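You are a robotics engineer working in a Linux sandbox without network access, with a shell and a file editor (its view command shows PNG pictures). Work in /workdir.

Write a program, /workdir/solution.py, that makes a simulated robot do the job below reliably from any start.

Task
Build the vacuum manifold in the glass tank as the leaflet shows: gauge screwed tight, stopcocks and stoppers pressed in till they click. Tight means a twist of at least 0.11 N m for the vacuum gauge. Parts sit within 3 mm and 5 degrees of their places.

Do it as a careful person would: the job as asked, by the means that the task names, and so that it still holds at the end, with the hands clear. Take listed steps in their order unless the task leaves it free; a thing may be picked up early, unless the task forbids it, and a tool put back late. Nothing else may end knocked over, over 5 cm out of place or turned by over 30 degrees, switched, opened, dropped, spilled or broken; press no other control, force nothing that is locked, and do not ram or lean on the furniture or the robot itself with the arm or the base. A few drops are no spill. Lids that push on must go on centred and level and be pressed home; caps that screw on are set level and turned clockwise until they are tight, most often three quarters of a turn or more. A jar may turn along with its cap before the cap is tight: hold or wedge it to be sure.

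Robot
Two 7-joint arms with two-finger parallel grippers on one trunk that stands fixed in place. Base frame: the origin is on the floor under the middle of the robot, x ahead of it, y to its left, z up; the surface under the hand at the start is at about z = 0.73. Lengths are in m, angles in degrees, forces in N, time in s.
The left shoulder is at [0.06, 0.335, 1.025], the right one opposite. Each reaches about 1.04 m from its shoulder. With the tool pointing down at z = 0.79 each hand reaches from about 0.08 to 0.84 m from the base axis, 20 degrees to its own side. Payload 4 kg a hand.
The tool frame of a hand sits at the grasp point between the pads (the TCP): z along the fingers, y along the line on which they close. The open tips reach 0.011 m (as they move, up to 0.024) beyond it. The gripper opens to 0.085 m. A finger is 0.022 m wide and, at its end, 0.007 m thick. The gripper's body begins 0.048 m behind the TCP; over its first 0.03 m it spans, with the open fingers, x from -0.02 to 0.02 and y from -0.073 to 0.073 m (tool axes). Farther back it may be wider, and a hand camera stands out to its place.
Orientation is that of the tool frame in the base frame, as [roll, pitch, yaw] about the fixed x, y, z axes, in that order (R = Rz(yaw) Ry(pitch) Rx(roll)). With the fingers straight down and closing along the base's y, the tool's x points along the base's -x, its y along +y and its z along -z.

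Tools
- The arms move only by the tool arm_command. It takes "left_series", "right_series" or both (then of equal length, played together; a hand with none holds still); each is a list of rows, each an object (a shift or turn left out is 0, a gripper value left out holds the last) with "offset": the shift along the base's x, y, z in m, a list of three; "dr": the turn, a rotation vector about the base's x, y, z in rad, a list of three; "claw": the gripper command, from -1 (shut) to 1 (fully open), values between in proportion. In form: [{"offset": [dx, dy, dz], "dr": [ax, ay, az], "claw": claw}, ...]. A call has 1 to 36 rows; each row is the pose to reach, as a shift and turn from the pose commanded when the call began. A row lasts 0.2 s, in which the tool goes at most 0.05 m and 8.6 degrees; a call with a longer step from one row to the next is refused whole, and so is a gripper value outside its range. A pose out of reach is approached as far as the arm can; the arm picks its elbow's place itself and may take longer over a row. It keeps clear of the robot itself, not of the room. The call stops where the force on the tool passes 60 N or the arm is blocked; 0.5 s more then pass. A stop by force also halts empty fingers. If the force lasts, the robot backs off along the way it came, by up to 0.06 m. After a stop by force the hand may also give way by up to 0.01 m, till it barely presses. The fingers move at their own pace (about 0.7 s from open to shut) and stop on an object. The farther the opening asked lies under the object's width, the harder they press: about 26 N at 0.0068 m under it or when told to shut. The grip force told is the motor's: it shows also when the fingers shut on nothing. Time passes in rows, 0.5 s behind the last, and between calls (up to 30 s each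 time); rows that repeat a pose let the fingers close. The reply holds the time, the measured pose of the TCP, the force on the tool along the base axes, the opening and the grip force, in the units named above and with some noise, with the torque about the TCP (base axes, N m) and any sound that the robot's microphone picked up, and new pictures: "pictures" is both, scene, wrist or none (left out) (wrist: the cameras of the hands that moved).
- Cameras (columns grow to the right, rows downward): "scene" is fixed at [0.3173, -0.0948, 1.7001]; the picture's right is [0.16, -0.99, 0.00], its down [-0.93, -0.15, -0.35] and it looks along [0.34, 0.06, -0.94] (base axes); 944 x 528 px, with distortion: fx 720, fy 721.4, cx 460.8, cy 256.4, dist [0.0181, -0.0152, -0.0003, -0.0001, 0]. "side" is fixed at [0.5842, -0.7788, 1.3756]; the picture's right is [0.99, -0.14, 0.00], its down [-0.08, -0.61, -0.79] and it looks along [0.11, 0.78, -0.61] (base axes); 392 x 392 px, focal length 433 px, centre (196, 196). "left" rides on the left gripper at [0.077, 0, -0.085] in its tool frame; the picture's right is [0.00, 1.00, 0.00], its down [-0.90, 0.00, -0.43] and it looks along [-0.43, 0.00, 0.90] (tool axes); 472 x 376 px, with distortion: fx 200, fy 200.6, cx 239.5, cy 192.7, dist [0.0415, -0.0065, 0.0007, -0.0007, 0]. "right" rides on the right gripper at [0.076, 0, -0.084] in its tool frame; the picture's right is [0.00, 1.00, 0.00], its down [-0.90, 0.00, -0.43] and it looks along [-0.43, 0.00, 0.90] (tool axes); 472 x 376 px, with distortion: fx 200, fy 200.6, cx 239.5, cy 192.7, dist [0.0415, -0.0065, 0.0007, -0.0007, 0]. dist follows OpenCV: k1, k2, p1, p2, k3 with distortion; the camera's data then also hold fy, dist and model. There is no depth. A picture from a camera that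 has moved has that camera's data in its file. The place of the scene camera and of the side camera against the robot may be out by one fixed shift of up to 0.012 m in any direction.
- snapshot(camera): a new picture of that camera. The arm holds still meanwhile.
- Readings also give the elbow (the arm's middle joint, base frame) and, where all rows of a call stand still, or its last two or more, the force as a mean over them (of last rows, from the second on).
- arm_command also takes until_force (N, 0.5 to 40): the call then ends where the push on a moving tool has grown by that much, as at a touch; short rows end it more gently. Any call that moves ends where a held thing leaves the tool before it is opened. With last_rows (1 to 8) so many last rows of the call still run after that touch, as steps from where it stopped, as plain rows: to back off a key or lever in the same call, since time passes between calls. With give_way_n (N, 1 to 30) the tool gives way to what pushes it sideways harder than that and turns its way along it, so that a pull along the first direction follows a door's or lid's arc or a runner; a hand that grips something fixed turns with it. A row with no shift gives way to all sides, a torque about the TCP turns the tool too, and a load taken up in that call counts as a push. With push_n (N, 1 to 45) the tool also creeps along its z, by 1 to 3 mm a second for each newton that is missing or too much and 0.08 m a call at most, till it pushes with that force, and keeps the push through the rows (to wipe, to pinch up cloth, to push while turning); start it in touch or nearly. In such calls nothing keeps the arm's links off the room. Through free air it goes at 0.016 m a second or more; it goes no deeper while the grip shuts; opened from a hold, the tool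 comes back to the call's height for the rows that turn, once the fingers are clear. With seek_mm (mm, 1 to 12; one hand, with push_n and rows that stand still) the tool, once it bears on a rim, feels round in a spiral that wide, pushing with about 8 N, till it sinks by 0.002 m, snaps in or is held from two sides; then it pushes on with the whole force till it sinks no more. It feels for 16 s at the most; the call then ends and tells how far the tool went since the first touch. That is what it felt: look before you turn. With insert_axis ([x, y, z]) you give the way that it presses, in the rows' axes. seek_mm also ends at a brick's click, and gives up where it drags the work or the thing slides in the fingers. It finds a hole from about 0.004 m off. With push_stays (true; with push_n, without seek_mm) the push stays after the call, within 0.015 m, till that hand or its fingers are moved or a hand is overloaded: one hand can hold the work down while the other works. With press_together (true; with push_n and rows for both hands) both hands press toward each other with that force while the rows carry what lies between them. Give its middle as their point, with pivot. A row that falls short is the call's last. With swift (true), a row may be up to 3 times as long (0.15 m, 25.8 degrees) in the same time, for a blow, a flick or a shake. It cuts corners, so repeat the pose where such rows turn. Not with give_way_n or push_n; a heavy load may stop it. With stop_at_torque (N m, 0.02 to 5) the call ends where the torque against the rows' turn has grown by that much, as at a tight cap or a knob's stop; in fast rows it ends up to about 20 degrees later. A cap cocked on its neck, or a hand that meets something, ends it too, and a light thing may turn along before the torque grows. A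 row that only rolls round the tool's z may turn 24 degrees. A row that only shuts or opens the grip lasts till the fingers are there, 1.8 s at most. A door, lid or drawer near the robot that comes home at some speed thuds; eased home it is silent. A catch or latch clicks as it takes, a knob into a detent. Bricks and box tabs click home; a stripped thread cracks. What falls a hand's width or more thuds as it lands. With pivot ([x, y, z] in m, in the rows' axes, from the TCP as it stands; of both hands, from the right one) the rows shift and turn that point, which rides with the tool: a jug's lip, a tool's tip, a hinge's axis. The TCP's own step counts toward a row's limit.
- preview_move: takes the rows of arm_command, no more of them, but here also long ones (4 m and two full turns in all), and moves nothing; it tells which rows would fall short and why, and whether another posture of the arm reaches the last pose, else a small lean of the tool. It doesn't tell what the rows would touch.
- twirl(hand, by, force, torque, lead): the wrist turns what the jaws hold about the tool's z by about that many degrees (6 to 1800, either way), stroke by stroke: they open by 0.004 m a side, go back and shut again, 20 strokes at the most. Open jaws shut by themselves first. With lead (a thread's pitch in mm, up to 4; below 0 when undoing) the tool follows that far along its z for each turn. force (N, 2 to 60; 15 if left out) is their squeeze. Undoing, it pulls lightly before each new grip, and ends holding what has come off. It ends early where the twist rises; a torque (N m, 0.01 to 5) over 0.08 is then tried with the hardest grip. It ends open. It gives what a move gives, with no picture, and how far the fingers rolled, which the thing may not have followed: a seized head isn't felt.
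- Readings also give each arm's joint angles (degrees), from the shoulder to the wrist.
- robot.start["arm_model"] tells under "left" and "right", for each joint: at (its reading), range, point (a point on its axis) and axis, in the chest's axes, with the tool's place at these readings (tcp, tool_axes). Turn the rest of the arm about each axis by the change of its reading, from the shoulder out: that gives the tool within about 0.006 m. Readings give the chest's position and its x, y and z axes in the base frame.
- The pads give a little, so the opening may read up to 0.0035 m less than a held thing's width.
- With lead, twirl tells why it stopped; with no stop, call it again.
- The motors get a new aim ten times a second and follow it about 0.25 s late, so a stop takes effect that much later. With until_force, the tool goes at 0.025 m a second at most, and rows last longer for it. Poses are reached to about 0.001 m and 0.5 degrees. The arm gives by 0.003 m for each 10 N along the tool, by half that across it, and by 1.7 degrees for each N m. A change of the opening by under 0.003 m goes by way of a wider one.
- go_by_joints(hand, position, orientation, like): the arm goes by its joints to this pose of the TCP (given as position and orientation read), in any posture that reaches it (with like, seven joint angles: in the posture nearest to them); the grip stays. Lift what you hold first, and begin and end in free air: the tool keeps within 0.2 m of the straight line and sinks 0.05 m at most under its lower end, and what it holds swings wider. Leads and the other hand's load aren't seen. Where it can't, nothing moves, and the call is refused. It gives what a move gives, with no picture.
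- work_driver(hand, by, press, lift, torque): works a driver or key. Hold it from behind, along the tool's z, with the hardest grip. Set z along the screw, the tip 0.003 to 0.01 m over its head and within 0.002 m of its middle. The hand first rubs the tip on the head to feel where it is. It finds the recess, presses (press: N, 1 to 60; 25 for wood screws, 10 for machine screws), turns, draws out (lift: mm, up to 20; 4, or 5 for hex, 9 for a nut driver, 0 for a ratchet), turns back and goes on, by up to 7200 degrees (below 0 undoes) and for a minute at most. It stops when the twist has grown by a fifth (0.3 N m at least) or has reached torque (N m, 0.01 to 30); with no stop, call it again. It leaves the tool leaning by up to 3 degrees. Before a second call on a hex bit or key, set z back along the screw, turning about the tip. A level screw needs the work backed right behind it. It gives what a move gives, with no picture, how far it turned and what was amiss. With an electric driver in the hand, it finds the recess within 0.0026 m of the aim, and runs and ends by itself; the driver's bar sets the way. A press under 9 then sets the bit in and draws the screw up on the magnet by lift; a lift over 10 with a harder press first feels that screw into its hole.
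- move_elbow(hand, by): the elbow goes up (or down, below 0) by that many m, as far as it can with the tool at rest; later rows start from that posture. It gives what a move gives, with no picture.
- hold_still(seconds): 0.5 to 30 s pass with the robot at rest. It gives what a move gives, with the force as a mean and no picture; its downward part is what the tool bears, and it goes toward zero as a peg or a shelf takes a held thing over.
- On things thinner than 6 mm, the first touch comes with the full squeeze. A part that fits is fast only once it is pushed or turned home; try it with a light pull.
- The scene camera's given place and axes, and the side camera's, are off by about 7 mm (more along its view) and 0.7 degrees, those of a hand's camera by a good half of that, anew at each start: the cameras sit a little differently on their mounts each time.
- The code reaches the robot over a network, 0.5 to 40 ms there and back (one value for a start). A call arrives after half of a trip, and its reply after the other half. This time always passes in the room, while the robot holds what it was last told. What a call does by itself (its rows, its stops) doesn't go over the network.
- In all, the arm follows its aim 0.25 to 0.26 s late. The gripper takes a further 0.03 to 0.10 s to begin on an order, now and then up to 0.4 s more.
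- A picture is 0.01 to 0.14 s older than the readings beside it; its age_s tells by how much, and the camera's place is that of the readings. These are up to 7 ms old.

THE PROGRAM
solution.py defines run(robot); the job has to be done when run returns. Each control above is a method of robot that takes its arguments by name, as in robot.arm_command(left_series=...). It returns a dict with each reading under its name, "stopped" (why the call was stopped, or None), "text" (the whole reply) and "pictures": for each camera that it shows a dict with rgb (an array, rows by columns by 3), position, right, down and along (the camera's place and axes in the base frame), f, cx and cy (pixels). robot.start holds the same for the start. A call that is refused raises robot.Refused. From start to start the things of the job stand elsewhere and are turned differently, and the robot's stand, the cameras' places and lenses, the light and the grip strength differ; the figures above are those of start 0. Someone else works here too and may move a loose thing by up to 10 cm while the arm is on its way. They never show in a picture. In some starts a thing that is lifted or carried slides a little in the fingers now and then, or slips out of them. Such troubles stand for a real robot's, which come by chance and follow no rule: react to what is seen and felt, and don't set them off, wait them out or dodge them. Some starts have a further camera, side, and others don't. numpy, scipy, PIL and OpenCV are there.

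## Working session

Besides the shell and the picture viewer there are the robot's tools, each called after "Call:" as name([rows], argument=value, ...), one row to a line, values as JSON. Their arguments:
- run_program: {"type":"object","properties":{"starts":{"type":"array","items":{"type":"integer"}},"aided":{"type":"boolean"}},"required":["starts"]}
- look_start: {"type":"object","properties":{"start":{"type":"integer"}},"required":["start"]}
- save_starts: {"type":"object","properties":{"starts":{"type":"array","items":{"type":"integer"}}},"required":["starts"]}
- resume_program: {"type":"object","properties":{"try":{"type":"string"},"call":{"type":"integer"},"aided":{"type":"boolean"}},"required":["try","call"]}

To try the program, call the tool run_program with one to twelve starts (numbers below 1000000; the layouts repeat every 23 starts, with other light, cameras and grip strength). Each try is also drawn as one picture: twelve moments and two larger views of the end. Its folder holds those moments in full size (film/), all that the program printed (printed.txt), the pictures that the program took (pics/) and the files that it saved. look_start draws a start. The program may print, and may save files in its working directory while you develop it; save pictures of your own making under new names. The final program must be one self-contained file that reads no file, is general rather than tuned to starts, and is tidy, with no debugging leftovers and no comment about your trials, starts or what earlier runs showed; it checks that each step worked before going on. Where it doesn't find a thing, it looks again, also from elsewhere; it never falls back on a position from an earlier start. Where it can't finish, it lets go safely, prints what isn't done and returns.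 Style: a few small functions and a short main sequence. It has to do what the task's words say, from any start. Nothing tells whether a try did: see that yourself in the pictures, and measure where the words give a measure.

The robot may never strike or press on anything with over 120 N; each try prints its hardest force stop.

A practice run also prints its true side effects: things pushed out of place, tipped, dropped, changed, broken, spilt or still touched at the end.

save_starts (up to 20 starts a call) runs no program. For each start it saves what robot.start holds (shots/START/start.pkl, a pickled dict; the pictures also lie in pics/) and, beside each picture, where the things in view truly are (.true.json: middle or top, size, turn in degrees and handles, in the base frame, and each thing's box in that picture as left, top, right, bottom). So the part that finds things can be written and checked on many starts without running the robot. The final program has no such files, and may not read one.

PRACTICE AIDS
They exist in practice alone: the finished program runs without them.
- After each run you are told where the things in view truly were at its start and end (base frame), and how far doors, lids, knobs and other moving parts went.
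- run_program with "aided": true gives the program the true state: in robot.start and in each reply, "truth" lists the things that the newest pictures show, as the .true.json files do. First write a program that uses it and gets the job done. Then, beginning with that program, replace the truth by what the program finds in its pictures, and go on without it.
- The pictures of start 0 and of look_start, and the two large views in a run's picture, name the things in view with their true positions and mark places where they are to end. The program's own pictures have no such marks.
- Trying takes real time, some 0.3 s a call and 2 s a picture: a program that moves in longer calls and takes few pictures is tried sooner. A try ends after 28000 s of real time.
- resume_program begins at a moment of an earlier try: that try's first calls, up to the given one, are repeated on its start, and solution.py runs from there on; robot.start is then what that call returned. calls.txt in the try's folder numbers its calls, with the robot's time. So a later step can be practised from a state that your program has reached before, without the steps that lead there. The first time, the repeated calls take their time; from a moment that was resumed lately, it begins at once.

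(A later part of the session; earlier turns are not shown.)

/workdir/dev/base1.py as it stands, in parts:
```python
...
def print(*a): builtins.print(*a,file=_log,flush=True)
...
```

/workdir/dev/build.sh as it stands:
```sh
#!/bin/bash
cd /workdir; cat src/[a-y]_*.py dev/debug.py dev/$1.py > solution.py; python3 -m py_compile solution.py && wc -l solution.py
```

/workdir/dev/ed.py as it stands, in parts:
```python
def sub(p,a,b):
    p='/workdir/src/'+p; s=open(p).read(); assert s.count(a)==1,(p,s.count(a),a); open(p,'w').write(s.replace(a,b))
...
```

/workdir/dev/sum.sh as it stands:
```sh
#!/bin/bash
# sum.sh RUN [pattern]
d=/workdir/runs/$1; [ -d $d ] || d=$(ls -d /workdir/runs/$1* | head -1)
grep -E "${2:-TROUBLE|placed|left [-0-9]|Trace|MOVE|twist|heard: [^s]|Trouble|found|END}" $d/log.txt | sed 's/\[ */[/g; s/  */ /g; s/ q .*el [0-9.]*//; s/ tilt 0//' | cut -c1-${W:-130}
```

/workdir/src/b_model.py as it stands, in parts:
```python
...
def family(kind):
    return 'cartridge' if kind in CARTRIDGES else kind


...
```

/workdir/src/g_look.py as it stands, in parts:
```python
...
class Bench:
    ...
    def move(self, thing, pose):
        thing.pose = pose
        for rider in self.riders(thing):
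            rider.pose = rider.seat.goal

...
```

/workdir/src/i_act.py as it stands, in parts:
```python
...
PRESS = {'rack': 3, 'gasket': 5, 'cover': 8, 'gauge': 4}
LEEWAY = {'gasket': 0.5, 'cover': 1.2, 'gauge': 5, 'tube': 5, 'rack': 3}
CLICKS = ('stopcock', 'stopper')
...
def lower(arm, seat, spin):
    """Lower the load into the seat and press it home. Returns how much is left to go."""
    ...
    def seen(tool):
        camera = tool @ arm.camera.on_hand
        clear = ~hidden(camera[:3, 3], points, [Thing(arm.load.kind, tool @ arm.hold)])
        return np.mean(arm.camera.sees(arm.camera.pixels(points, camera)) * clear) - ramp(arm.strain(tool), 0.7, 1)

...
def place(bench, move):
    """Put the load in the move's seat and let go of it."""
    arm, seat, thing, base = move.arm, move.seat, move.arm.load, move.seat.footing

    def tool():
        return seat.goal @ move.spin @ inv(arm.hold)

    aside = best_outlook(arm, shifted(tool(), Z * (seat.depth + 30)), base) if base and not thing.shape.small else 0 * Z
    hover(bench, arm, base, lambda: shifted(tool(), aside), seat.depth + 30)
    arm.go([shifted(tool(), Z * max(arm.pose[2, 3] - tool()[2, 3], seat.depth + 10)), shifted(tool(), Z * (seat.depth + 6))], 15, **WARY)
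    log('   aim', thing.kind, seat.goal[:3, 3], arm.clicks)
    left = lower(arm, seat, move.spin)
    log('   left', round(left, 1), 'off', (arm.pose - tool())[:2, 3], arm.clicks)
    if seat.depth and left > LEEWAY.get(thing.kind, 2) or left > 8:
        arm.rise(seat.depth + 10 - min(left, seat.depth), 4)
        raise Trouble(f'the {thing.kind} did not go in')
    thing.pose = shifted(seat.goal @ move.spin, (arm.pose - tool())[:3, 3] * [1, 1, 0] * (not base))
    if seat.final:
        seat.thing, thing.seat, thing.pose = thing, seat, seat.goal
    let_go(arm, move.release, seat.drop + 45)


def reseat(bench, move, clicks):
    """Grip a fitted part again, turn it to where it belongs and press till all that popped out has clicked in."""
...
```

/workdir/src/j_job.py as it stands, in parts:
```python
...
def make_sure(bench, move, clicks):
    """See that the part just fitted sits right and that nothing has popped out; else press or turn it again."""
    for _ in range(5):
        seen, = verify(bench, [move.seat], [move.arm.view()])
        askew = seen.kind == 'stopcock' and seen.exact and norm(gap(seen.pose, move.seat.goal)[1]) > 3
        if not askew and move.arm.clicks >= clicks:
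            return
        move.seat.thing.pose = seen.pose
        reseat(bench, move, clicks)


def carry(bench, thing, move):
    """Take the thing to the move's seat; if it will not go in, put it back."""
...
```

```bash
cd /workdir; cat src/g_look.py src/f_arm.py
```

```text
# ---------------------------------------------------------------- looking round

OUTLOOKS = [((480, 230, 950), (0, 0, 0), 30), ((560, 40, 930), (20, 0, 0), 45), ((590, 100, 945), (22, -12, 0), 120),
            ((610, 50, 945), (36, 0, 0), 215), ((520, 130, 930), (10, 0, 0), 215), ((560, 100, 940), (20, 15, 0), 290)]
PARTS = ['tank', 'rack', 'gasket', 'cover', 'tube stand', 'parts stand', 'gauge', *CARTRIDGES,
         *['tube', 'stopcock', 'stopper'] * 4]
OVERHEAD = TABLE + 85


class Bench:
    """The two arms, and the things known on the table in front of them, the leaflet first."""

    def __init__(self, robot):
        self.arms = [Arm(robot, hand) for hand in HANDS]
        self.things, self.confirmed, self.wall, self.beside = [], set(), TABLE, TABLE

    def the(self, kind):
        return next((thing for thing in self.things if thing.kind == kind), None)

    def loose(self):
        return [thing for thing in self.things[1:] if not thing.base and all(arm.load is not thing for arm in self.arms)]

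    def others(self, *things):
        return [thing for thing in self.things if thing not in things]

    def riders(self, thing):
        """The parts that have been fitted to a thing, and those fitted to them."""
        return [rider for part in self.things if part.base is thing for rider in (part, *self.riders(part))]

    def move(self, thing, pose):
        thing.pose = pose
        for rider in self.riders(thing):
            rider.pose = rider.seat.goal

    def missing(self):
        return list((Counter(PARTS) - Counter(thing.kind for thing in self.things)).elements())

    def relief(self, arm, floor=OVERHEAD):
        """What this arm has to pass over, with room for unknown things up to the floor."""
        hands = [other.body() for other in self.arms if other is not arm]
        return Relief(self.others(arm.load) + hands, np.maximum(self.beside, floor))

    def travel(self, arm, goal, opening=None):
        """Take the hand to the goal; the other hand makes way."""
        self.park(*[other for other in self.arms if other is not arm])
        arm.go(arm.route(goal, self.relief(arm)), opening=opening)

    def park(self, arm):
        if not arm.parked:
            goal = arm.stance(np.array([330, 460 * arm.side, 1010]), 0 * Z, np.clip(165 - arm.joints[6], 60, 200))
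            arm.follow(arm.route(goal, self.relief(arm)))
            if not arm.load:
                arm.tidy_posture()
            arm.parked = True

    def first_look(self):
        """Views of the table from a few fixed, high poses; they tell how the cameras sit and where the leaflet is."""
        views = []
        for arm in self.arms:
            for place, lean, twist in OUTLOOKS:
                mirror = np.array([1, arm.side, 1])
                self.travel(arm, arm.stance(place * mirror, lean * mirror, twist))
                views.append(arm.picture())
            arm.camera, arm.tone = views[-1], usual_table_tone(views[-len(OUTLOOKS):])
            for view in views[-len(OUTLOOKS):]:
                classify(view, arm.tone)
        self.things = [find_leaflet(views, calibrate(views))]
        self.wall, self.beside = surroundings(self.things[0])
        return views

    def viewpoints(self, arm, aims, distance, relief):
        """Poses of the hand, clear of everything, from which its camera has one of the aims in the middle."""
        leans = np.r_[[(0, 0)], lattice((22, 45), (-70, -35, 0, 35, 70))]
        aim, lean, twist = lattice(range(len(aims)), range(len(leans)), (30, 80, 130, 180, 230, 290)).T
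        lean = heading(bearing(aims[aim] - arm.shoulder) + leans[lean, 1]) * leans[lean, :1]
        sight = apply(arm.camera.on_hand, np.array([0, -0.2, 0.98]) * distance)
        poses = arm.stance(aims[aim], lean, twist) @ frame(-sight)
        rise = relief.depth(apply(poses, arm.outline()[::2])) + 15
        poses = shifted(poses, Z * np.maximum(rise, 0)[:, None])
        return poses[(arm.strain(poses) < 1) & (rise < 120)]

    def next_view(self, arms, points, need, earlier, distance, floor):
        """The arm and the pose whose view best adds to what the earlier ones show of the points."""
        some = np.random.default_rng(len(earlier)).choice(len(points), 10, p=need ** 2 / np.sum(need ** 2))
        aims = np.r_[[need @ points / need.sum()], points[some] if np.ptp(points, axis=0).max() > distance else points[:0]]
        eyes, options = np.array([view.eye for view in earlier] + [1e4 * Z]), []
        for arm in arms:
            poses = self.viewpoints(arm, aims, distance, self.relief(arm, floor))
            cameras = poses @ arm.camera.on_hand
            fresh = ramp(norm(cameras[:, None, :3, 3] - eyes).min(1), 0, distance / 2)
            shift, turning = gap(arm.pose, poses) if len(poses) else (poses[:, 0], poses[:, 0])
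            ease = 1 / (1 + norm(shift) / 2000 + norm(turning) / 700 + arm.strain(poses) / 10 + arm.parked / 4)
            gains = np.minimum(arm.camera.worth(points, distance, cameras) * fresh[:, None], need) * ease[:, None]
            blocks = self.things + [other.body() for other in self.arms if other is not arm and not other.parked]
            options += [(gains[i, ~hidden(cameras[i, :3, 3], points, blocks)].sum(), arm, poses[i])
                        for i in np.argsort(-gains.sum(1))[:30]]
        for gain, arm, pose in sorted(options, key=lambda option: -option[0])[:8]:
            if gain > 0.02 * len(points) and arm.manages(arm.route(pose, self.relief(arm))):
                return arm, pose
        return None, None

    def look_over(self, points, want, distance, floor=OVERHEAD, views=()):
        """Add views, from about this distance, till each point has been seen from as many sides as wanted."""
        views, arms = list(views), [arm for arm in self.arms if not arm.load]
        for _ in range(24):
            seen = sum(view.worth(points, distance) * ~hidden(view.eye, points, self.things) for view in views)
            need = np.clip(want - seen + np.zeros(len(points)), 0, 1)
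            arm, pose = self.next_view(arms, points, need, views, distance, floor) if need.mean() > 0.03 else (None, None)
            if not arm:
                break
            self.travel(arm, pose)
            views.append(arm.view())
        return views

    def find(self, views, points, small, doubted=()):
        """Find the doubted things and the missing ones, either the small or the large, round the points."""
        stale = [thing for thing in doubted if thing.shape.small == small]
        wanted = [kind for kind in self.missing() if SHAPES[kind].small == small] + [thing.kind for thing in stale]
        known = self.others(*[t for thing in doubted if thing.shape.small >= small for t in (thing, *self.riders(thing))])
        for new in Search(views, points, known).find(wanted) if wanted else ():
            old = min((t for t in stale if t.kind == new.kind), key=lambda t: norm(t.middle - new.middle), default=None)
            if new.kind == 'tank' and (new.pose[:3, 0] @ old.pose[:3, 0] < 0 if old else faces_back(new, views)):
                new.pose = new.pose @ frame(axes=turn(Z * 180))
            log('   found', new.kind, new.middle, round(tilt(new.pose)), round(new.score, 2), old and gap(old.pose, new.pose)[0], tdiff(new))
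            if old:
                stale.remove(old)
                if norm(old.middle - new.middle) < 3:
                    self.confirmed.add(old)
                old.score = new.score
                self.move(old, new.pose)
            else:
                self.things.append(new)
        self.things = self.others(*[thing for thing in stale if not self.riders(thing)])

    def search(self, points, doubted, want, distance):
        """Look over the points afresh and find there the doubted things and whatever else is missing."""
        views = self.look_over(points, want, distance)
        for small in (False, True):
            self.find(views, points, small, doubted)

    def inspect(self, thing):
        """Look at a thing from nearby and settle anew what it is and how it lies."""
        self.search(thing.skin[::len(thing.skin) // 40] + Z, [thing], 1.3 if thing.shape.small else 0.8, 180)

    def company(self, thing):
        """The thing and all that may have moved with it: the stand that it is in, and the parts on or near either."""
        stands = [t for t in self.things if t.kind in STANDS and support(thing.middle + Z * 100, [t]) > TABLE]
        return list({thing, *stands, *[t for t in self.loose() for large in (thing, *stands)
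                                       if t.shape.small and norm(t.middle - large.middle) < large.shape.radius]})

    def look_for(self, doubted=()):
        """Find things that are no longer where they were, and any other that is missing."""
        for thing in doubted:
            if thing in self.things:
                around = thing.middle * [1, 1, 0] + lattice(spread(-110, 110, 20), spread(-110, 110, 20), [TABLE + 20])
                self.search(around, self.company(thing), 1.7, 220)
        for distance in (260, 190):
            if self.missing():
                self.search(table_points(self.things[0], 30), [t for t in self.loose() if t.score < 0.5], 2, distance)

    def survey(self):
        views = self.first_look()
        points = table_points(self.things[0], 30)
        views = self.look_over(points, 3, 300, OVERHEAD + 35, views)
        for small in (False, True):
            self.find(views, points, small)
            refine(views, [thing for thing in self.loose() if thing.score > 0.5])
        log('mounts', *[arm.camera.mount for arm in self.arms])
        for thing in self.loose():
            if thing.kind != 'tube' and (thing.score < 0.55 or tilt(thing.pose) > 3):
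                self.inspect(thing)
        self.look_for()

    def showing(self, thing, views):
        points, others = apply(thing.pose, thing.shape.edges[::3, 0]), self.others(thing)
        return [view for view in views if view.shows(points, others).mean() > 0.4]

    def refit(self, thing, views):
        """The thing where the views show it, with how clearly they do; not a number if they cannot tell."""
        seen, views = Thing(thing.kind, thing.pose), self.showing(thing, views)
        seen.score = np.nan
        if views:
            starts = [(shifted(thing.pose, way), slack_of(thing)) for way in (0 * Z, *3.5 * heading(np.arange(0, 360, 60)))]
            seen = best_fit(thing, starts, views, self.others(thing))
        follow_lever(seen, views, self.others(thing), slack_of(seen))
        return seen

    def check(self, arm, place, focus):
        """Take a picture, refit the load and the thing in focus to it, and see that the things round the place
        are still there."""
        view, doubted = arm.view(), []
        if arm.load:
            arm.watch_load(view)
        for thing in self.things[1:]:
            near = thing in self.loose() and thing.kind != 'tube' and norm((thing.middle - place)[:2]) < 110 + thing.shape.radius
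            if thing is focus or near:
                seen = self.refit(thing, [view])
                if thing is focus or seen.score < 0.4: log('   seen', '*' * (thing is focus), thing.kind, round(seen.score, 2), 'was', round(thing.score, 2), gap(thing.pose, seen.pose)[0], round(gap(thing.pose, seen.pose)[1][2], 1), tdiff(seen))
                jumped = arm.load and norm(seen.skin - thing.skin).max() > 3.5
                if seen.score < (0.2 if thing is not focus else 0.65 if jumped else 0.35):
                    doubted += [self.the('tank') if thing.base else thing] * (thing not in self.confirmed)
                    self.confirmed |= {thing} if thing.base else set()
                elif thing is focus and seen.score > 0:
                    self.move(thing, seen.pose)
        if doubted:
            raise Trouble(f'the {doubted[0].kind} was not where it had been', *doubted)

# ---------------------------------------------------------------- moving an arm

UPPER_ARM, FOREARM, WRIST, REACH = 421, 314.5, 310, 718
USUAL_JOINTS = (-10, 10, -10, 105, 0, 65, 0)
DOWN = np.diag([-1, 1, -1])


class Trouble(Exception):
    """A step did not work, and these things may no longer be where they were."""

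    def __init__(self, message, *doubted):
        super().__init__(message)
        self.doubted = doubted


def attitude(spin, lean):
    """The tool's axes: fingers down, spun about the vertical, then leaning by a level vector of degrees."""
    return turn(np.cross(lean, Z)) @ turn(np.multiply.outer(spin, Z)) @ DOWN


def paced(poses, step, angle=8):
    """Poses along the way through these, at most a step and an angle apart; the first is left out."""
    shift, turning = gap(poses[:-1], poses[1:])
    times = np.r_[0, np.cumsum(np.maximum(norm(shift) / step, norm(turning) / angle) + 1e-6)]
    ticks = spread(0, times[-1], 1)[1:]
    return frame(np.transpose([np.interp(ticks, times, poses[:, i, 3]) for i in range(3)]),
                 Slerp(times, Rotation.from_matrix(poses[:, :3, :3]))(ticks).as_matrix())


class Arm:
    def __init__(self, robot, hand):
        self.robot, self.hand, self.side = robot, hand, HANDS[hand]
        self.shoulder = np.array(robot.start['chest position']) * 1000 + [60, 335 * self.side, 0]
        self.camera, self.tone, self.load, self.hold, self.parked, self.clicks = None, None, None, None, False, 0
        self.read(robot.start)
        self.socket = inv(self.pose) @ camera_pose(robot.start['pictures'][hand])

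    def read(self, reply):
        """Take in a reply. The load, if there is one, moves with the hand, as hold tells."""
        place, angles, opening, self.force, self.torque, self.joints = (
            np.array(reply[f'{self.hand}_{name}'])
            for name in ('position', 'orientation', 'grip_width', 'ft_force', 'wrist_torque', 'joint angles'))
        self.pose = frame(place * 1000, Rotation.from_euler('xyz', angles, degrees=True).as_matrix())
        self.opening, self.stopped = opening * 1000, reply['stopped']
        heard = ' '.join(re.findall(r'heard:.*', reply['text']))
        self.clicks += heard.count('snap') - heard.count('pop')
        if self.load:
            self.load.pose = self.pose @ self.hold

    def picture(self):
        picture = self.robot.snapshot(camera=self.hand)['pictures'][self.hand]
        mount = self.camera.mount if self.camera else np.zeros(6)
        return View(self.hand, picture, self.pose, self.opening, self.socket, mount)

    def view(self):
        view = self.picture()
        classify(view, self.tone)
        return view

    def watch_load(self, view):
        """Follow the load if it has slid or tipped in the fingers."""
        held, views = Thing(self.load.kind, self.hold), [view.in_hand()]
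        pads, up, long = Z * (fingertip(self.opening) - 6), self.pose[2, :3], not held.shape.small
        spin = self.hold[:3, 2] * (5 if held.kind == 'stopcock' else 0.2 * long)
        tight, loose = (motions([X * (0.3 + long), Y * 0.15, up * slide], [Y, spin]) for slide in (0.3, 1.5))
        seen = kept = best_fit(held, [(self.hold, tight)], views, [], pads)
        follow_lever(kept, views, [], tight, pads)
        if kept.score < 0.5:
            slid = best_fit(held, [(shifted(turned(self.hold, Y * tip, pads), -up * drop), loose) for drop, tip in
                                   lattice((0, 3, 6, 9, 12), (0, -5, 5, -10, 10, -17, 17, -25, 25))], views, [], pads)
            follow_lever(slid, views, [], tight, pads)
            seen = slid if slid.score > max(kept.score + 0.25, 0.55) else kept
        log('   hold', held.kind, round(kept.score, 2), *(['slid', round(slid.score, 2), round(norm(slid.skin - held.skin).max(), 1), 'TAKEN' * (seen is slid)] if kept.score < 0.5 else []), 'change', *gap(self.hold, seen.pose), 'was', tdiff(self.load), 'is', tdiff(Thing(held.kind, self.pose @ seen.pose)))
        if seen.score > 0.35 and (seen is not kept or held.kind not in ('tube', 'rack')):
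            self.hold, self.load.pose = seen.pose, self.pose @ seen.pose

    def body(self):
        return Thing('hand', self.pose, hand_shape(round(self.opening)))

    def outline(self):
        """Points on the hand and its load, in the tool's frame."""
        skin = hand_shape(round(self.opening)).skin
        return np.r_[skin, apply(self.hold, self.load.shape.skin[::3])] if self.load else skin

    def posture(self, poses, about=160):
        """The way from shoulder to wrist, the lean, and the twist of the wrist away from the arm's bearing."""
        span = poses[..., :3, 3] - WRIST * poses[..., :3, 2] - self.shoulder
        lean = unit(poses[..., :3, 2] * [1, 1, 0]) * (180 - tilt(poses))[..., None]
        spin = np.degrees(np.arctan2(-poses[..., 1, 0] - poses[..., 0, 1], poses[..., 1, 1] - poses[..., 0, 0]))
        return span, lean, (self.side * (spin - bearing(span)) - about + 180) % 360 + about - 180

    def stance(self, place, lean, twist):
        span = place - WRIST * attitude(0, lean)[..., 2] - self.shoulder
        return frame(place, attitude(bearing(span) + self.side * twist, lean))

    def strain(self, poses):
        """How near the poses are to the arm's limits: 0 is easy, beyond 1 is out of reach."""
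        span, _, twist = self.posture(poses)
        far, along = norm(span), poses[..., :3, 2]
        slope = np.arcsin(span[..., 2] / far) - np.arccos(np.clip(
            (far ** 2 + FOREARM ** 2 - UPPER_ARM ** 2) / (2 * far * FOREARM), -1, 1))
        bend = np.degrees(slope - np.arctan2(along[..., 2], np.sum(along * heading(bearing(span)), -1)))
        return np.max([0 * far, 1 + (far - REACH) / 60, (400 - far) / 80, (bend - 97) / 13, (30 - bend) / 20,
                       (np.abs(twist - 160) - 125) / 25, (-self.side * span[..., 1] - 400) / 130], 0)

    def drawn_in(self, poses, least):
        """The poses moved toward the shoulder by so much, or by more where they are out of reach."""
        span = self.posture(poses)[0]
        excess = norm(span[:, :2]) - np.sqrt(np.maximum(REACH ** 2 - span[:, 2] ** 2, 300 ** 2))
        return shifted(poses, -heading(bearing(span)) * np.maximum(excess, least)[:, None])

    def shaft(self, pose, start, end):
        """Poses straight above this one from one height to another, drawn in where they are out of reach."""
        return self.drawn_in(shifted(pose, np.outer(spread(start, end, 15), Z)), 0)

    def route(self, goal, relief, start=None):
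        """Poses that lead the hand and its load up, over all that is in the way, and down to the goal."""
        ends, outline = np.array([self.pose if start is None else start, goal]), self.outline()
        about = np.clip(165 - self.joints[6], 90, 250) if start is None else 160
        span, lean, twist = self.posture(ends, np.array([about, 160]))
        spin = bearing(span) + self.side * twist
        effort = max(norm(gap(*ends)[0]) / 15, (np.ptp(spin) + norm(lean[1] - lean[0])) / 6, 1)
        shares = np.c_[spread(1, 0, 1 / effort), spread(0, 1, 1 / effort)]
        poses = frame(shares @ ends[:, :3, 3], attitude(shares @ spin, shares @ lean))
        for _ in range(15):
            rise = np.maximum(relief.depth(apply(poses, outline)) + 15, 0)
            heights = poses[:, 2, 3] + ndimage.maximum_filter1d(rise * (rise < 380), 3)
            poses[:, 2, 3] = np.minimum(np.maximum.accumulate(heights), np.maximum.accumulate(heights[::-1])[::-1])
            poses = self.drawn_in(poses, 15 * ndimage.maximum_filter1d(rise >= 380, 5))
            if rise.max() < 1:
                break
        up, down = poses[[0, -1], 2, 3] - ends[:, 2, 3]
        return np.concatenate([self.shaft(ends[0], 0, up)[1:], poses, self.shaft(goal, down, 0)[:-1], [goal]])

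    def rows(self, poses):
        rows, last = [], 0 * Z
        for shift, turning in zip(*gap(self.pose, np.array(poses))):
            last = min(turning, turning - 360 * unit(turning), key=lambda option: norm(option - last))
            rows.append({'offset': list(shift / 1000), 'dr': list(np.radians(last))})
        return rows

    def manages(self, poses):
        """Whether the arm can go through these poses from where it is."""
        some = poses[np.unique(np.int_(np.linspace(0, len(poses) - 1, 36)))]
        try:
            return 'every row is in reach' in self.robot.preview_move(**{f'{self.hand}_series': self.rows(some)})['text']
        except self.robot.Refused:
            return False

    def command(self, poses, opening=None, **options):
        rows = self.rows(poses)
        if opening is not None:
            rows[0]['claw'] = opening / 42.5 - 1
        self.parked = False
        self.read(self.robot.arm_command(**{f'{self.hand}_series': rows}, **options))
        if self.load and self.opening < GRIPS[self.load.kind].width - 4:
            lost, self.load = self.load, None
            raise Trouble(f'the {lost.kind} slipped out of the fingers', lost)

    def follow(self, poses, step=40, opening=None, **options):
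        """Go through the poses; returns whether something stopped the hand."""
        rows = paced(np.array([self.pose, *poses]), step)
        for part in np.array_split(np.r_[rows, rows[-1:]], len(rows) // 35 + 1):
            self.command([*paced(np.array([self.pose, part[0]]), 48, 8.5), *part[1:]], opening, **options)
            if self.stopped:
                return True
        return False

    def go(self, poses, step=40, opening=None, **options):
        if self.follow(poses, step, opening, **options):
            raise Trouble(f'the {self.hand} hand was stopped on its way')

    def rise(self, height, step=12):
        self.go(self.shaft(self.pose, 0, height)[1:], step)

    def tidy_posture(self):
        """Bring elbow and wrist back to their usual posture, with the hand where it is."""
        if np.abs(self.joints - USUAL_JOINTS)[2:6].max() > 60:
            angles = Rotation.from_matrix(self.pose[:3, :3]).as_euler('xyz', degrees=True)
            with contextlib.suppress(self.robot.Refused):
                self.read(self.robot.go_by_joints(hand=self.hand, position=list(self.pose[:3, 3] / 1000),
                                                  orientation=list(angles), like=[*USUAL_JOINTS[:6], self.joints[6]]))

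    def settle(self, pose, within=0.6, tries=3):
        """Take out the error that a move has left."""
        for _ in range(tries):
            shift, turning = gap(self.pose, pose)
            if norm(shift[:2]) < within and abs(shift[2]) < 1.2 and norm(turning) < 0.5:
                break
            self.go([pose], 10)

    def grip(self, opening):
        self.command([self.pose], opening)
```

```bash
cd /workdir; cat > /tmp/e.py <<'EOF'
import sys; sys.path.insert(0,'dev')
from ed import *
sub('src/i_act.py', "LEEWAY = {'gasket': 0.5, 'cover': 1.2, 'gauge': 5, 'tube': 5, 'rack': 3}", "LEEWAY = {'gasket': 0.5, 'cover': 1.2, 'gauge': 5, 'tube': 5, 'rack': 3, 'cartridge': 3.5}")
sub('src/i_act.py', """    left = lower(arm, seat, move.spin)
""", """    clicks, left = arm.clicks, lower(arm, seat, move.spin)
""")
sub('src/i_act.py', "if seat.depth and left > LEEWAY.get(thing.kind, 2) or left > 8:", "if arm.clicks <= clicks and left > (LEEWAY.get(family(thing.kind), 2) if seat.depth else 8):")
sub('src/j_job.py', """        reseat(bench, move, clicks)

""", """        reseat(bench, move, clicks)
    print(f'Not done: a {seen.kind} is not squarely clicked in.')

""")
EOF
cat dev/ed.py; python3 /tmp/e.py; bash dev/build.sh m2; cat dev/two.sh; cd dev; timeout 500 bash two.sh p2.py 14 6 2>&1 | tail -50 | cut -c1-150
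```

```text
def sub(p,a,b):
    p='/workdir/src/'+p; s=open(p).read(); assert s.count(a)==1,(p,s.count(a),a); open(p,'w').write(s.replace(a,b))
def between(p,a,b,new):
    p='/workdir/src/'+p; s=open(p).read(); assert s.count(a)==1,(p,s.count(a),a); i=s.index(a); j=s.index(b,i) if b else len(s); open(p,'w').write(s[:i]+new+s[j:])
1991 solution.py
cd /workdir/dev; S=$1; shift; L=("$@"); h=$(( (${#L[@]}+1)/2 )); export OMP_NUM_THREADS=1 OPENBLAS_NUM_THREADS=1
(python3 $S "${L[@]:0:$h}" > /tmp/a.txt 2>&1 &  python3 $S "${L[@]:$h}" > /tmp/b.txt 2>&1; wait); cat /tmp/a.txt /tmp/b.txt | sed 's/array//g; s/np.float64//g; s/\[ /[/g; s/  */ /g' | cut -c1-600
14 114s purle[750 5]:r8/16>parts stock[765 -212]/90:rPINCH15 11/124>table90 | tubbe[666 238]:l10/16 screwr38/0 stock[660 -365]:r9/8 stock[777 -262]:r8
6 79s | tubbe[654 311]:l8/8 screwl39/0 stoer[812 -240]:r8/16Traceback (most recent call last):
  File "/tmp/e.py", line 3, in <module>
    sub('src/i_act.py', "LEEWAY = {'gasket': 0.5, 'cover': 1.2, 'gauge': 5, 'tube': 5, 'rack': 3}", "LEEWAY = {'gasket': 0.5, 'cover': 1.2, 'gauge': 5, 'tube': 5, 'rack': 3, 'cartridge': 3.5}")
    ~~~^^^^^^^^^^^^^^^^^^^^^^^^^^^^^^^^^^^^^^^^^^^^^^^^^^^^^^^^^^^^^^^^^^^^^^^^^^^^^^^^^^^^^^^^^^^^^^^^^^^^^^^^^^^^^^^^^^^^^^^^^^^^^^^^^^^^^^^^^^^^^^^^^^^^^^^^^^^^^^^^^^^^^^^^^^^^^^^^^^^^^^^^^^
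  File "/workdir/dev/ed.py", line 2, in sub
    p='/workdir/src/'+p; s=open(p).read(); assert s.count(a)==1,(p,s.count(a),a); open(p,'w').write(s.replace(a,b))
                           ~~~~^^^
FileNotFoundError: [Errno 2] No such file or directory: '/workdir/src/src/i_act.py'
```

```bash
cd /workdir; sed -i "s#'src/#'#" /tmp/e.py; python3 /tmp/e.py; bash dev/build.sh m2
```

```text
1992 solution.py
```

Call:
run_program(starts=[1,8,12,16,2,10], aided=true)

```text
start 1: the program ran to its end; ended at 1049 s after 677 calls; force stops 0; side effects: none; picture: runs/034_start1/film.png
truly, at the start (base frame, m): manifold tank middle [0.686, 0.151, 0.778], turned -92.0 degrees; collecting rack middle [0.574, 0.334, 0.77], turned -95.0 degrees; tank gasket middle [0.569, 0.095, 0.735], turned -90.0 degrees; manifold cover middle [0.545, -0.13, 0.739], turned -81.0 degrees; collecting tube middle [0.726, 0.409, 0.771], turned -86.0 degrees; orange cartridge middle [0.488, 0.406, 0.765], turned 49.0 degrees; collecting tube middle [0.728, 0.373, 0.771], turned -86.0 degrees; green cartridge middle [0.661, 0.404, 0.765], turned -149.0 degrees; collecting tube middle [0.731, 0.337, 0.771], turned -86.0 degrees; purple cartridge middle [0.502, 0.256, 0.765], turned -135.0 degrees; collecting tube middle [0.733, 0.301, 0.771], turned -86.0 degrees; yellow cartridge middle [0.507, 0.354, 0.765], turned -130.0 degrees; vacuum gauge middle [0.871, -0.145, 0.75], turned 31.0 degrees; stopcock middle [0.803, 0.15, 0.746], turned -99.0 degrees; cartridge stopper middle [0.562, 0.079, 0.739], turned 23.0 degrees; stopcock middle [0.665, -0.002, 0.746], turned -18.0 degrees
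truly, at the end (base frame, m): manifold tank middle [0.686, 0.151, 0.778], turned -92.0 degrees; collecting rack middle [0.686, 0.15, 0.782], turned -92.0 degrees; tank gasket middle [0.687, 0.151, 0.825], turned 88.0 degrees; manifold cover middle [0.687, 0.151, 0.835], turned 88.0 degrees; collecting tube middle [0.684, 0.076, 0.783], turned 88.0 degrees; orange cartridge middle [0.689, 0.224, 0.893], turned 106.0 degrees; collecting tube middle [0.69, 0.223, 0.783], turned 88.0 degrees; green cartridge middle [0.687, 0.191, 0.893], turned -122.0 degrees; collecting tube middle [0.688, 0.19, 0.783], turned -3.0 degrees; purple cartridge middle [0.686, 0.111, 0.893], turned -41.0 degrees; collecting tube middle [0.684, 0.11, 0.783], turned 63.0 degrees; yellow cartridge middle [0.685, 0.078, 0.893], turned -57.0 degrees; vacuum gauge middle [0.687, 0.151, 0.856], turned 45.0 degrees; stopcock middle [0.683, 0.111, 0.852], turned -97.0 degrees; cartridge stopper middle [0.687, 0.191, 0.931], turned -69.0 degrees; stopcock middle [0.682, 0.078, 0.852], turned -92.0 degrees
real 1283

start 8: the program ran to its end; ended at 2281 s after 1439 calls; force stops 0; side effects: vm cock1 on the floor; picture: runs/034_start8/film.png
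truly, at the start (base frame, m): manifold tank middle [0.646, 0.044, 0.778], turned -89.0 degrees; collecting rack middle [0.527, 0.328, 0.77], turned 3.0 degrees; tank gasket middle [0.533, 0.026, 0.735], turned -87.0 degrees; manifold cover middle [0.508, -0.268, 0.739], turned 80.0 degrees; collecting tube middle [0.661, 0.299, 0.771], turned -91.0 degrees; orange cartridge middle [0.58, 0.23, 0.765], turned 157.0 degrees; collecting tube middle [0.66, 0.263, 0.771], turned -91.0 degrees; green cartridge middle [0.585, 0.273, 0.765], turned 85.0 degrees; collecting tube middle [0.66, 0.227, 0.771], turned -91.0 degrees; purple cartridge middle [0.877, 0.322, 0.765], turned 168.0 degrees; collecting tube middle [0.66, 0.191, 0.771], turned -91.0 degrees; yellow cartridge middle [0.71, 0.358, 0.765], turned -109.0 degrees; vacuum gauge middle [0.704, -0.164, 0.75], turned -70.0 degrees; stopcock middle [0.453, 0.078, 0.746], turned 34.0 degrees; cartridge stopper middle [0.471, -0.006, 0.739], turned 68.0 degrees; stopcock middle [0.454, -0.098, 0.746], turned -57.0 degrees
truly, at the end (base frame, m): manifold tank middle [0.646, 0.044, 0.778], turned -89.0 degrees; collecting rack middle [0.647, 0.042, 0.782], turned -89.0 degrees; tank gasket middle [0.646, 0.044, 0.825], turned -89.0 degrees; manifold cover middle [0.481, -0.171, 0.739], turned -94.0 degrees; collecting tube middle [0.648, -0.031, 0.783], turned 91.0 degrees; orange cartridge middle [0.58, 0.23, 0.765], turned 157.0 degrees; collecting tube middle [0.648, 0.003, 0.783], turned -179.0 degrees; green cartridge middle [0.585, 0.273, 0.765], turned 85.0 degrees; collecting tube middle [0.647, 0.082, 0.783], turned 0.0 degrees; purple cartridge middle [0.877, 0.322, 0.765], turned 168.0 degrees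; collecting tube middle [0.646, 0.116, 0.783], turned -89.0 degrees; yellow cartridge middle [0.71, 0.358, 0.765], turned -109.0 degrees; vacuum gauge middle [0.481, -0.171, 0.763], turned -77.0 degrees; stopcock middle [0.453, 0.078, 0.746], turned 34.0 degrees; cartridge stopper middle [0.471, -0.006, 0.739], turned 68.0 degrees; stopcock middle [0.548, -0.224, 0.006], turned -143.0 degrees
Not finished: no gauge was found. Not done: gauge, stopcock, stopcock, stopcock, stopcock, orange, green, purple, yellow, stopper, stopper, stopper, stopper
real 2196

start 12: the program ran to its end; ended at 996 s after 642 calls; force stops 0; side effects: none; picture: runs/034_start12/film.png
truly, at the start (base frame, m): manifold tank middle [0.633, 0.034, 0.778], turned 85.0 degrees; collecting rack middle [0.522, 0.273, 0.77], turned 91.0 degrees; tank gasket middle [0.52, 0.027, 0.735], turned -90.0 degrees; manifold cover middle [0.524, -0.256, 0.739], turned -59.0 degrees; collecting tube middle [0.652, 0.306, 0.771], turned -90.0 degrees; orange cartridge middle [0.588, 0.233, 0.765], turned 91.0 degrees; collecting tube middle [0.652, 0.27, 0.771], turned -90.0 degrees; green cartridge middle [0.835, 0.284, 0.765], turned 32.0 degrees; collecting tube middle [0.652, 0.234, 0.771], turned -90.0 degrees; purple cartridge middle [0.454, 0.278, 0.765], turned -41.0 degrees; collecting tube middle [0.652, 0.198, 0.771], turned -90.0 degrees; yellow cartridge middle [0.738, 0.148, 0.765], turned 12.0 degrees; vacuum gauge middle [0.841, -0.235, 0.75], turned -1.0 degrees; stopcock middle [0.728, -0.086, 0.746], turned -135.0 degrees; cartridge stopper middle [0.454, -0.043, 0.739], turned 119.0 degrees; stopcock middle [0.461, 0.027, 0.746], turned -167.0 degrees
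truly, at the end (base frame, m): manifold tank middle [0.633, 0.035, 0.778], turned 85.0 degrees; collecting rack middle [0.634, 0.033, 0.782], turned 85.0 degrees; tank gasket middle [0.633, 0.035, 0.825], turned -96.0 degrees; manifold cover middle [0.633, 0.036, 0.835], turned -96.0 degrees; collecting tube middle [0.638, 0.073, 0.783], turned -6.0 degrees; orange cartridge middle [0.625, -0.037, 0.893], turned -154.0 degrees; collecting tube middle [0.631, -0.007, 0.783], turned -5.0 degrees; green cartridge middle [0.629, -0.004, 0.893], turned -14.0 degrees; collecting tube middle [0.627, -0.04, 0.783], turned -96.0 degrees; purple cartridge middle [0.637, 0.076, 0.893], turned -60.0 degrees; collecting tube middle [0.642, 0.106, 0.783], turned -95.0 degrees; yellow cartridge middle [0.64, 0.108, 0.893], turned 96.0 degrees; vacuum gauge middle [0.633, 0.036, 0.856], turned -56.0 degrees; stopcock middle [0.643, 0.108, 0.852], turned 84.0 degrees; cartridge stopper middle [0.629, -0.004, 0.931], turned -155.0 degrees; stopcock middle [0.631, -0.005, 0.852], turned 84.0 degrees
real 1185

start 16: the program ran to its end; ended at 998 s after 645 calls; force stops 0; side effects: none; picture: runs/034_start16/film.png
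truly, at the start (base frame, m): manifold tank middle [0.661, 0.062, 0.778], turned -85.0 degrees; collecting rack middle [0.524, 0.287, 0.77], turned 81.0 degrees; tank gasket middle [0.538, 0.076, 0.735], turned -82.0 degrees; manifold cover middle [0.504, -0.154, 0.739], turned -95.0 degrees; collecting tube middle [0.637, 0.337, 0.771], turned -95.0 degrees; orange cartridge middle [0.757, 0.11, 0.765], turned 37.0 degrees; collecting tube middle [0.634, 0.301, 0.771], turned -95.0 degrees; green cartridge middle [0.763, 0.356, 0.765], turned 127.0 degrees; collecting tube middle [0.631, 0.265, 0.771], turned -95.0 degrees; purple cartridge middle [0.457, 0.328, 0.765], turned -98.0 degrees; collecting tube middle [0.628, 0.229, 0.771], turned -95.0 degrees; yellow cartridge middle [0.455, 0.145, 0.765], turned -75.0 degrees; vacuum gauge middle [0.855, -0.196, 0.75], turned 177.0 degrees; stopcock middle [0.584, -0.141, 0.746], turned 138.0 degrees; cartridge stopper middle [0.46, 0.019, 0.739], turned -93.0 degrees; stopcock middle [0.46, -0.019, 0.746], turned -63.0 degrees
truly, at the end (base frame, m): manifold tank middle [0.661, 0.062, 0.778], turned -85.0 degrees; collecting rack middle [0.662, 0.061, 0.782], turned -86.0 degrees; tank gasket middle [0.661, 0.061, 0.825], turned -85.0 degrees; manifold cover middle [0.66, 0.061, 0.835], turned -85.0 degrees; collecting tube middle [0.665, 0.021, 0.783], turned -176.0 degrees; orange cartridge middle [0.655, 0.134, 0.893], turned -3.0 degrees; collecting tube middle [0.668, -0.012, 0.783], turned 94.0 degrees; green cartridge middle [0.657, 0.101, 0.893], turned -169.0 degrees; collecting tube middle [0.659, 0.101, 0.783], turned 4.0 degrees; purple cartridge middle [0.663, 0.021, 0.893], turned 11.0 degrees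; collecting tube middle [0.657, 0.134, 0.783], turned -86.0 degrees; yellow cartridge middle [0.666, -0.012, 0.893], turned -176.0 degrees; vacuum gauge middle [0.66, 0.061, 0.856], turned 167.0 degrees; stopcock middle [0.654, 0.1, 0.852], turned -86.0 degrees; cartridge stopper middle [0.657, 0.101, 0.931], turned -178.0 degrees; stopcock middle [0.652, 0.133, 0.852], turned -87.0 degrees
real 1166

start 2: the program ran to its end; ended at 1033 s after 611 calls; force stops 0; side effects: none; picture: runs/034_start2/film.png
truly, at the start (base frame, m): manifold tank middle [0.654, 0.044, 0.778], turned -86.0 degrees; collecting rack middle [0.489, 0.234, 0.77], turned -90.0 degrees; tank gasket middle [0.534, 0.022, 0.735], turned -99.0 degrees; manifold cover middle [0.52, -0.195, 0.739], turned -90.0 degrees; collecting tube middle [0.645, 0.301, 0.771], turned -87.0 degrees; orange cartridge middle [0.859, 0.316, 0.765], turned 148.0 degrees; collecting tube middle [0.647, 0.265, 0.771], turned -87.0 degrees; green cartridge middle [0.794, 0.318, 0.765], turned 107.0 degrees; collecting tube middle [0.649, 0.23, 0.771], turned -87.0 degrees; purple cartridge middle [0.553, 0.25, 0.765], turned 173.0 degrees; collecting tube middle [0.65, 0.194, 0.771], turned -87.0 degrees; yellow cartridge middle [0.588, 0.303, 0.765], turned -115.0 degrees; vacuum gauge middle [0.604, -0.313, 0.75], turned -97.0 degrees; stopcock middle [0.765, -0.311, 0.746], turned 65.0 degrees; cartridge stopper middle [0.549, 0.159, 0.739], turned -149.0 degrees; stopcock middle [0.817, -0.212, 0.746], turned 176.0 degrees
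truly, at the end (base frame, m): manifold tank middle [0.654, 0.044, 0.778], turned -86.0 degrees; collecting rack middle [0.654, 0.044, 0.782], turned 94.0 degrees; tank gasket middle [0.654, 0.043, 0.825], turned -86.0 degrees; manifold cover middle [0.654, 0.043, 0.835], turned -86.0 degrees; collecting tube middle [0.651, 0.083, 0.783], turned 5.0 degrees; orange cartridge middle [0.65, 0.116, 0.893], turned 121.0 degrees; collecting tube middle [0.657, 0.004, 0.783], turned -176.0 degrees; green cartridge middle [0.652, 0.083, 0.893], turned 36.0 degrees; collecting tube middle [0.649, 0.116, 0.783], turned -86.0 degrees; purple cartridge middle [0.657, 0.003, 0.893], turned 117.0 degrees; collecting tube middle [0.66, -0.03, 0.783], turned 95.0 degrees; yellow cartridge middle [0.659, -0.03, 0.893], turned 144.0 degrees; vacuum gauge middle [0.654, 0.043, 0.856], turned -94.0 degrees; stopcock middle [0.649, 0.082, 0.852], turned -83.0 degrees; cartridge stopper middle [0.65, 0.116, 0.931], turned -55.0 degrees; stopcock middle [0.654, 0.003, 0.852], turned -86.0 degrees
real 1191

start 10: the program ran to its end; ended at 956 s after 617 calls; force stops 0; side effects: none; picture: runs/034_start10/film.png
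truly, at the start (base frame, m): manifold tank middle [0.621, 0.089, 0.778], turned 87.0 degrees; collecting rack middle [0.519, 0.336, 0.77], turned -167.0 degrees; tank gasket middle [0.522, 0.073, 0.735], turned -91.0 degrees; manifold cover middle [0.52, -0.145, 0.739], turned -90.0 degrees; collecting tube middle [0.657, 0.367, 0.771], turned -93.0 degrees; orange cartridge middle [0.5, 0.244, 0.765], turned 98.0 degrees; collecting tube middle [0.656, 0.331, 0.771], turned -93.0 degrees; green cartridge middle [0.752, 0.067, 0.765], turned -131.0 degrees; collecting tube middle [0.654, 0.295, 0.771], turned -93.0 degrees; purple cartridge middle [0.734, 0.185, 0.765], turned -158.0 degrees; collecting tube middle [0.652, 0.259, 0.771], turned -93.0 degrees; yellow cartridge middle [0.817, 0.34, 0.765], turned -101.0 degrees; vacuum gauge middle [0.721, 0.128, 0.75], turned -133.0 degrees; stopcock middle [0.452, -0.02, 0.746], turned -161.0 degrees; cartridge stopper middle [0.453, -0.116, 0.739], turned -110.0 degrees; stopcock middle [0.583, -0.097, 0.746], turned 157.0 degrees
truly, at the end (base frame, m): manifold tank middle [0.621, 0.089, 0.778], turned 87.0 degrees; collecting rack middle [0.623, 0.091, 0.782], turned -93.0 degrees; tank gasket middle [0.621, 0.089, 0.825], turned -93.0 degrees; manifold cover middle [0.62, 0.089, 0.835], turned -93.0 degrees; collecting tube middle [0.626, 0.164, 0.783], turned -92.0 degrees; orange cartridge middle [0.617, 0.016, 0.893], turned 51.0 degrees; collecting tube middle [0.625, 0.131, 0.783], turned -3.0 degrees; green cartridge middle [0.618, 0.049, 0.893], turned 152.0 degrees; collecting tube middle [0.621, 0.051, 0.783], turned -167.0 degrees; purple cartridge middle [0.622, 0.129, 0.893], turned -70.0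 degrees; collecting tube middle [0.62, 0.017, 0.783], turned -92.0 degrees; yellow cartridge middle [0.623, 0.162, 0.893], turned -179.0 degrees; vacuum gauge middle [0.62, 0.089, 0.856], turned 123.0 degrees; stopcock middle [0.62, 0.016, 0.852], turned 88.0 degrees; cartridge stopper middle [0.617, 0.016, 0.931], turned 82.0 degrees; stopcock middle [0.621, 0.049, 0.852], turned 86.0 degrees
real 1169
```

```bash
cd /workdir; W=140 bash dev/sum.sh 034_start8 | head -90
```

```text
[58 87] found gasket [533.1 25.9 735.5] 0 0.86 None T[-0.1 0.1 -0.5] dyaw -0.3
[58 87] found rack [527. 328.5 769.8] 0 0.83 None T[-0. -0.5 0.2] dyaw -0.1
[58 87] found tank [645.5 43.7 778. ] 0 0.82 None T[0.5 0.3 0. ] dyaw 0.4
[58 87] found cover [508.2 -267.9 739. ] 0 0.77 None T[-0.2 -0.1 0. ] dyaw -0.4
[58 87] found parts stand [635.8 -203.5 737.5] 0 0.73 None 
[58 87] found tube stand [688.4 244.5 743.5] 0 0.64 None 
[58 87] found tube [659.5 190.4 771. ] 0 0.9 None T[0.5 0.6 0. ]
[58 87] found orange [579.8 229.6 764.9] 0 0.89 None T[0.2 0.4 0.1]
[58 87] found tube [660.8 298.5 771. ] 0 0.87 None T[0.2 0.5 0. ]
[58 87] found tube [660. 226.5 771. ] 0 0.87 None T[0. 0.5 0. ]
[58 87] found green [584.8 272.8 764.9] 0 0.86 None T[0.2 0.2 0.1]
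[58 87] found stopcock [748.1 91.1 746.5] 0 0.85 None T?
[58 87] found stopper [740. -21.2 739.3] 0 0.84 None T?
[58 87] found stopper [469.7 -54.9 739.3] 0 0.83 None T?
[58 87] found stopcock [451.8 79.7 746.5] 0 0.86 None T[-0.3 0.5 -0.5] dyaw -1.1
[58 87] found tube [660.5 262.5 771. ] 0 0.83 None T[-0.5 0.5 0. ]
[58 87] found stopcock [547.8 -125. 746.5] 0 0.81 None T?
[58 87] found stopper [775.3 -242.2 739.3] 0 0.8 None T?
[58 87] found stopper [471.5 -6.1 739.3] 0 0.8 None T[-0.5 0.1 -0.3]
[58 87] found purple [877. 322.3 764.9] 0 0.78 None T[0. -0.3 0.1]
[58 87] found yellow [709.9 358.1 764.9] 0 0.76 None T[0.1 -0.1 0.1]
[58 87] found stopcock [456.7 -96.5 746.5] 0 0.75 None T[-0.4 -0. -0.5] dyaw 0.3
[58 87] found gauge [704.2 -163.5 750. ] 0 0.59 None T[-0.2 -0.5 0. ]
[60 119] MOVE stopper [740. -21.3 739.3] 0 right 8.2 lean 8 open 39.8 39.8 to (None, array([470.9, 194.9, 730. ]), 0)
[79 146] left -0.6 off [-0.1 2.3] 0
[84 166] MOVE rack [527.1 328.3 769.8] 0 left 0.9 lean 0 open 36 36 to seat
[100 199] left -0.1 off [0.9 -0.8] 0
[103 202] placed rack 0.65 True [1.4 -1.1 0. ] [0. 0. -0.] T[-0.2 0.3 0.2] dyaw -0.4
[104 202] MOVE tube [659.6 190.6 771. ] 0 left 5.6 lean 0 open 38 21 to seat
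[124 230] left -0.3 off [-0.7 0.7] 0
[127 232] MOVE tube [660.8 298.5 771. ] 0 left 6.6 lean 0 open 38 21 to seat
[148 262] left 0.0 off [-1.4 -1.7] 0
[151 265] MOVE tube [660. 226.5 771. ] 0 left 2.6 lean 0 open 38 38 to seat
[169 293] left 0.1 off [1.4 -0.3] 0
[172 296] MOVE tube [660.4 262.6 771. ] 0 left 2.5 lean 0 open 38 38 to seat
[190 322] left 0.5 off [0.5 -0.6] 0
[193 325] MOVE gasket [533.3 26. 735.5] 0 left 3.5 lean 0 open 71 82 to seat
[211 354] left -1.5 off [-0.3 -0.6] 0
[214 356] placed gasket 0.76 True [-0.6 -0.8 0. ] [0. 0. 0.] T[-0.3 0.8 -0.5] dyaw 0.4
[217 360] MOVE cover [508.2 -267.8 739. ] 0 right 3.6 lean 8 open 82 82 to seat
[232 393] left -0.2 off [1.4 -0.2] 0
[235 396] placed cover 1.0 True [1.1 -0.1 0. ] [0. 0. -0.3] T[-0.2 0.2 0. ] dyaw -0.2
[236 396] MOVE gauge [704.2 -163.5 750. ] 0 right 1.7 lean 8 open 59.7 59.7 to seat
[259 442] left 6.2 off [0.3 -0.6] 0
[260 443] TROUBLE the gauge did not go in
[262 444] TROUBLE the tank was not where it had been
[281 474] found tank [645.8 43.8 778. ] 0 0.67 [-0.1 -0.2 0. ] T[0.2 0.2 0. ] dyaw 0.4
[281 474] found stopcock [747.7 90.9 746.5] 0 0.87 [-0.4 -0.2 0. ] T?
[295 512] left 6.1 off [1.9 -1.1] 0
[296 513] TROUBLE the gauge did not go in
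[307 542] left 6.1 off [0.7 1.2] 0
[308 543] TROUBLE the gauge did not go in
[313 552] TROUBLE the right hand was stopped on its way
[316 560] r arm 1 p [480. -191.3 819.2] w 51.9 F [0.3, -0.3, -0.4] Mz 0.01 heard: thud
[320 566] MOVE gauge [483.6 -188.7 793.8] 0 left 1.4 lean 0 open 59.7 59.7 to seat
[322 573] TROUBLE the gauge was not where it had been
[451 752] TROUBLE no gauge was found
[571 927] TROUBLE no gauge was found
[680 1095] TROUBLE no gauge was found
[779 1234] TROUBLE no gauge was found
[779 1234] TROUBLE no gauge was found
[880 1376] TROUBLE no gauge was found
[982 1533] TROUBLE no gauge was found
[1099 1714] TROUBLE no gauge was found
[1205 1882] TROUBLE no gauge was found
[1326 2079] TROUBLE no gauge was found
[1438 2267] TROUBLE no gauge was found
[1438 2267] TROUBLE no gauge was found
[1439 2281] END
```

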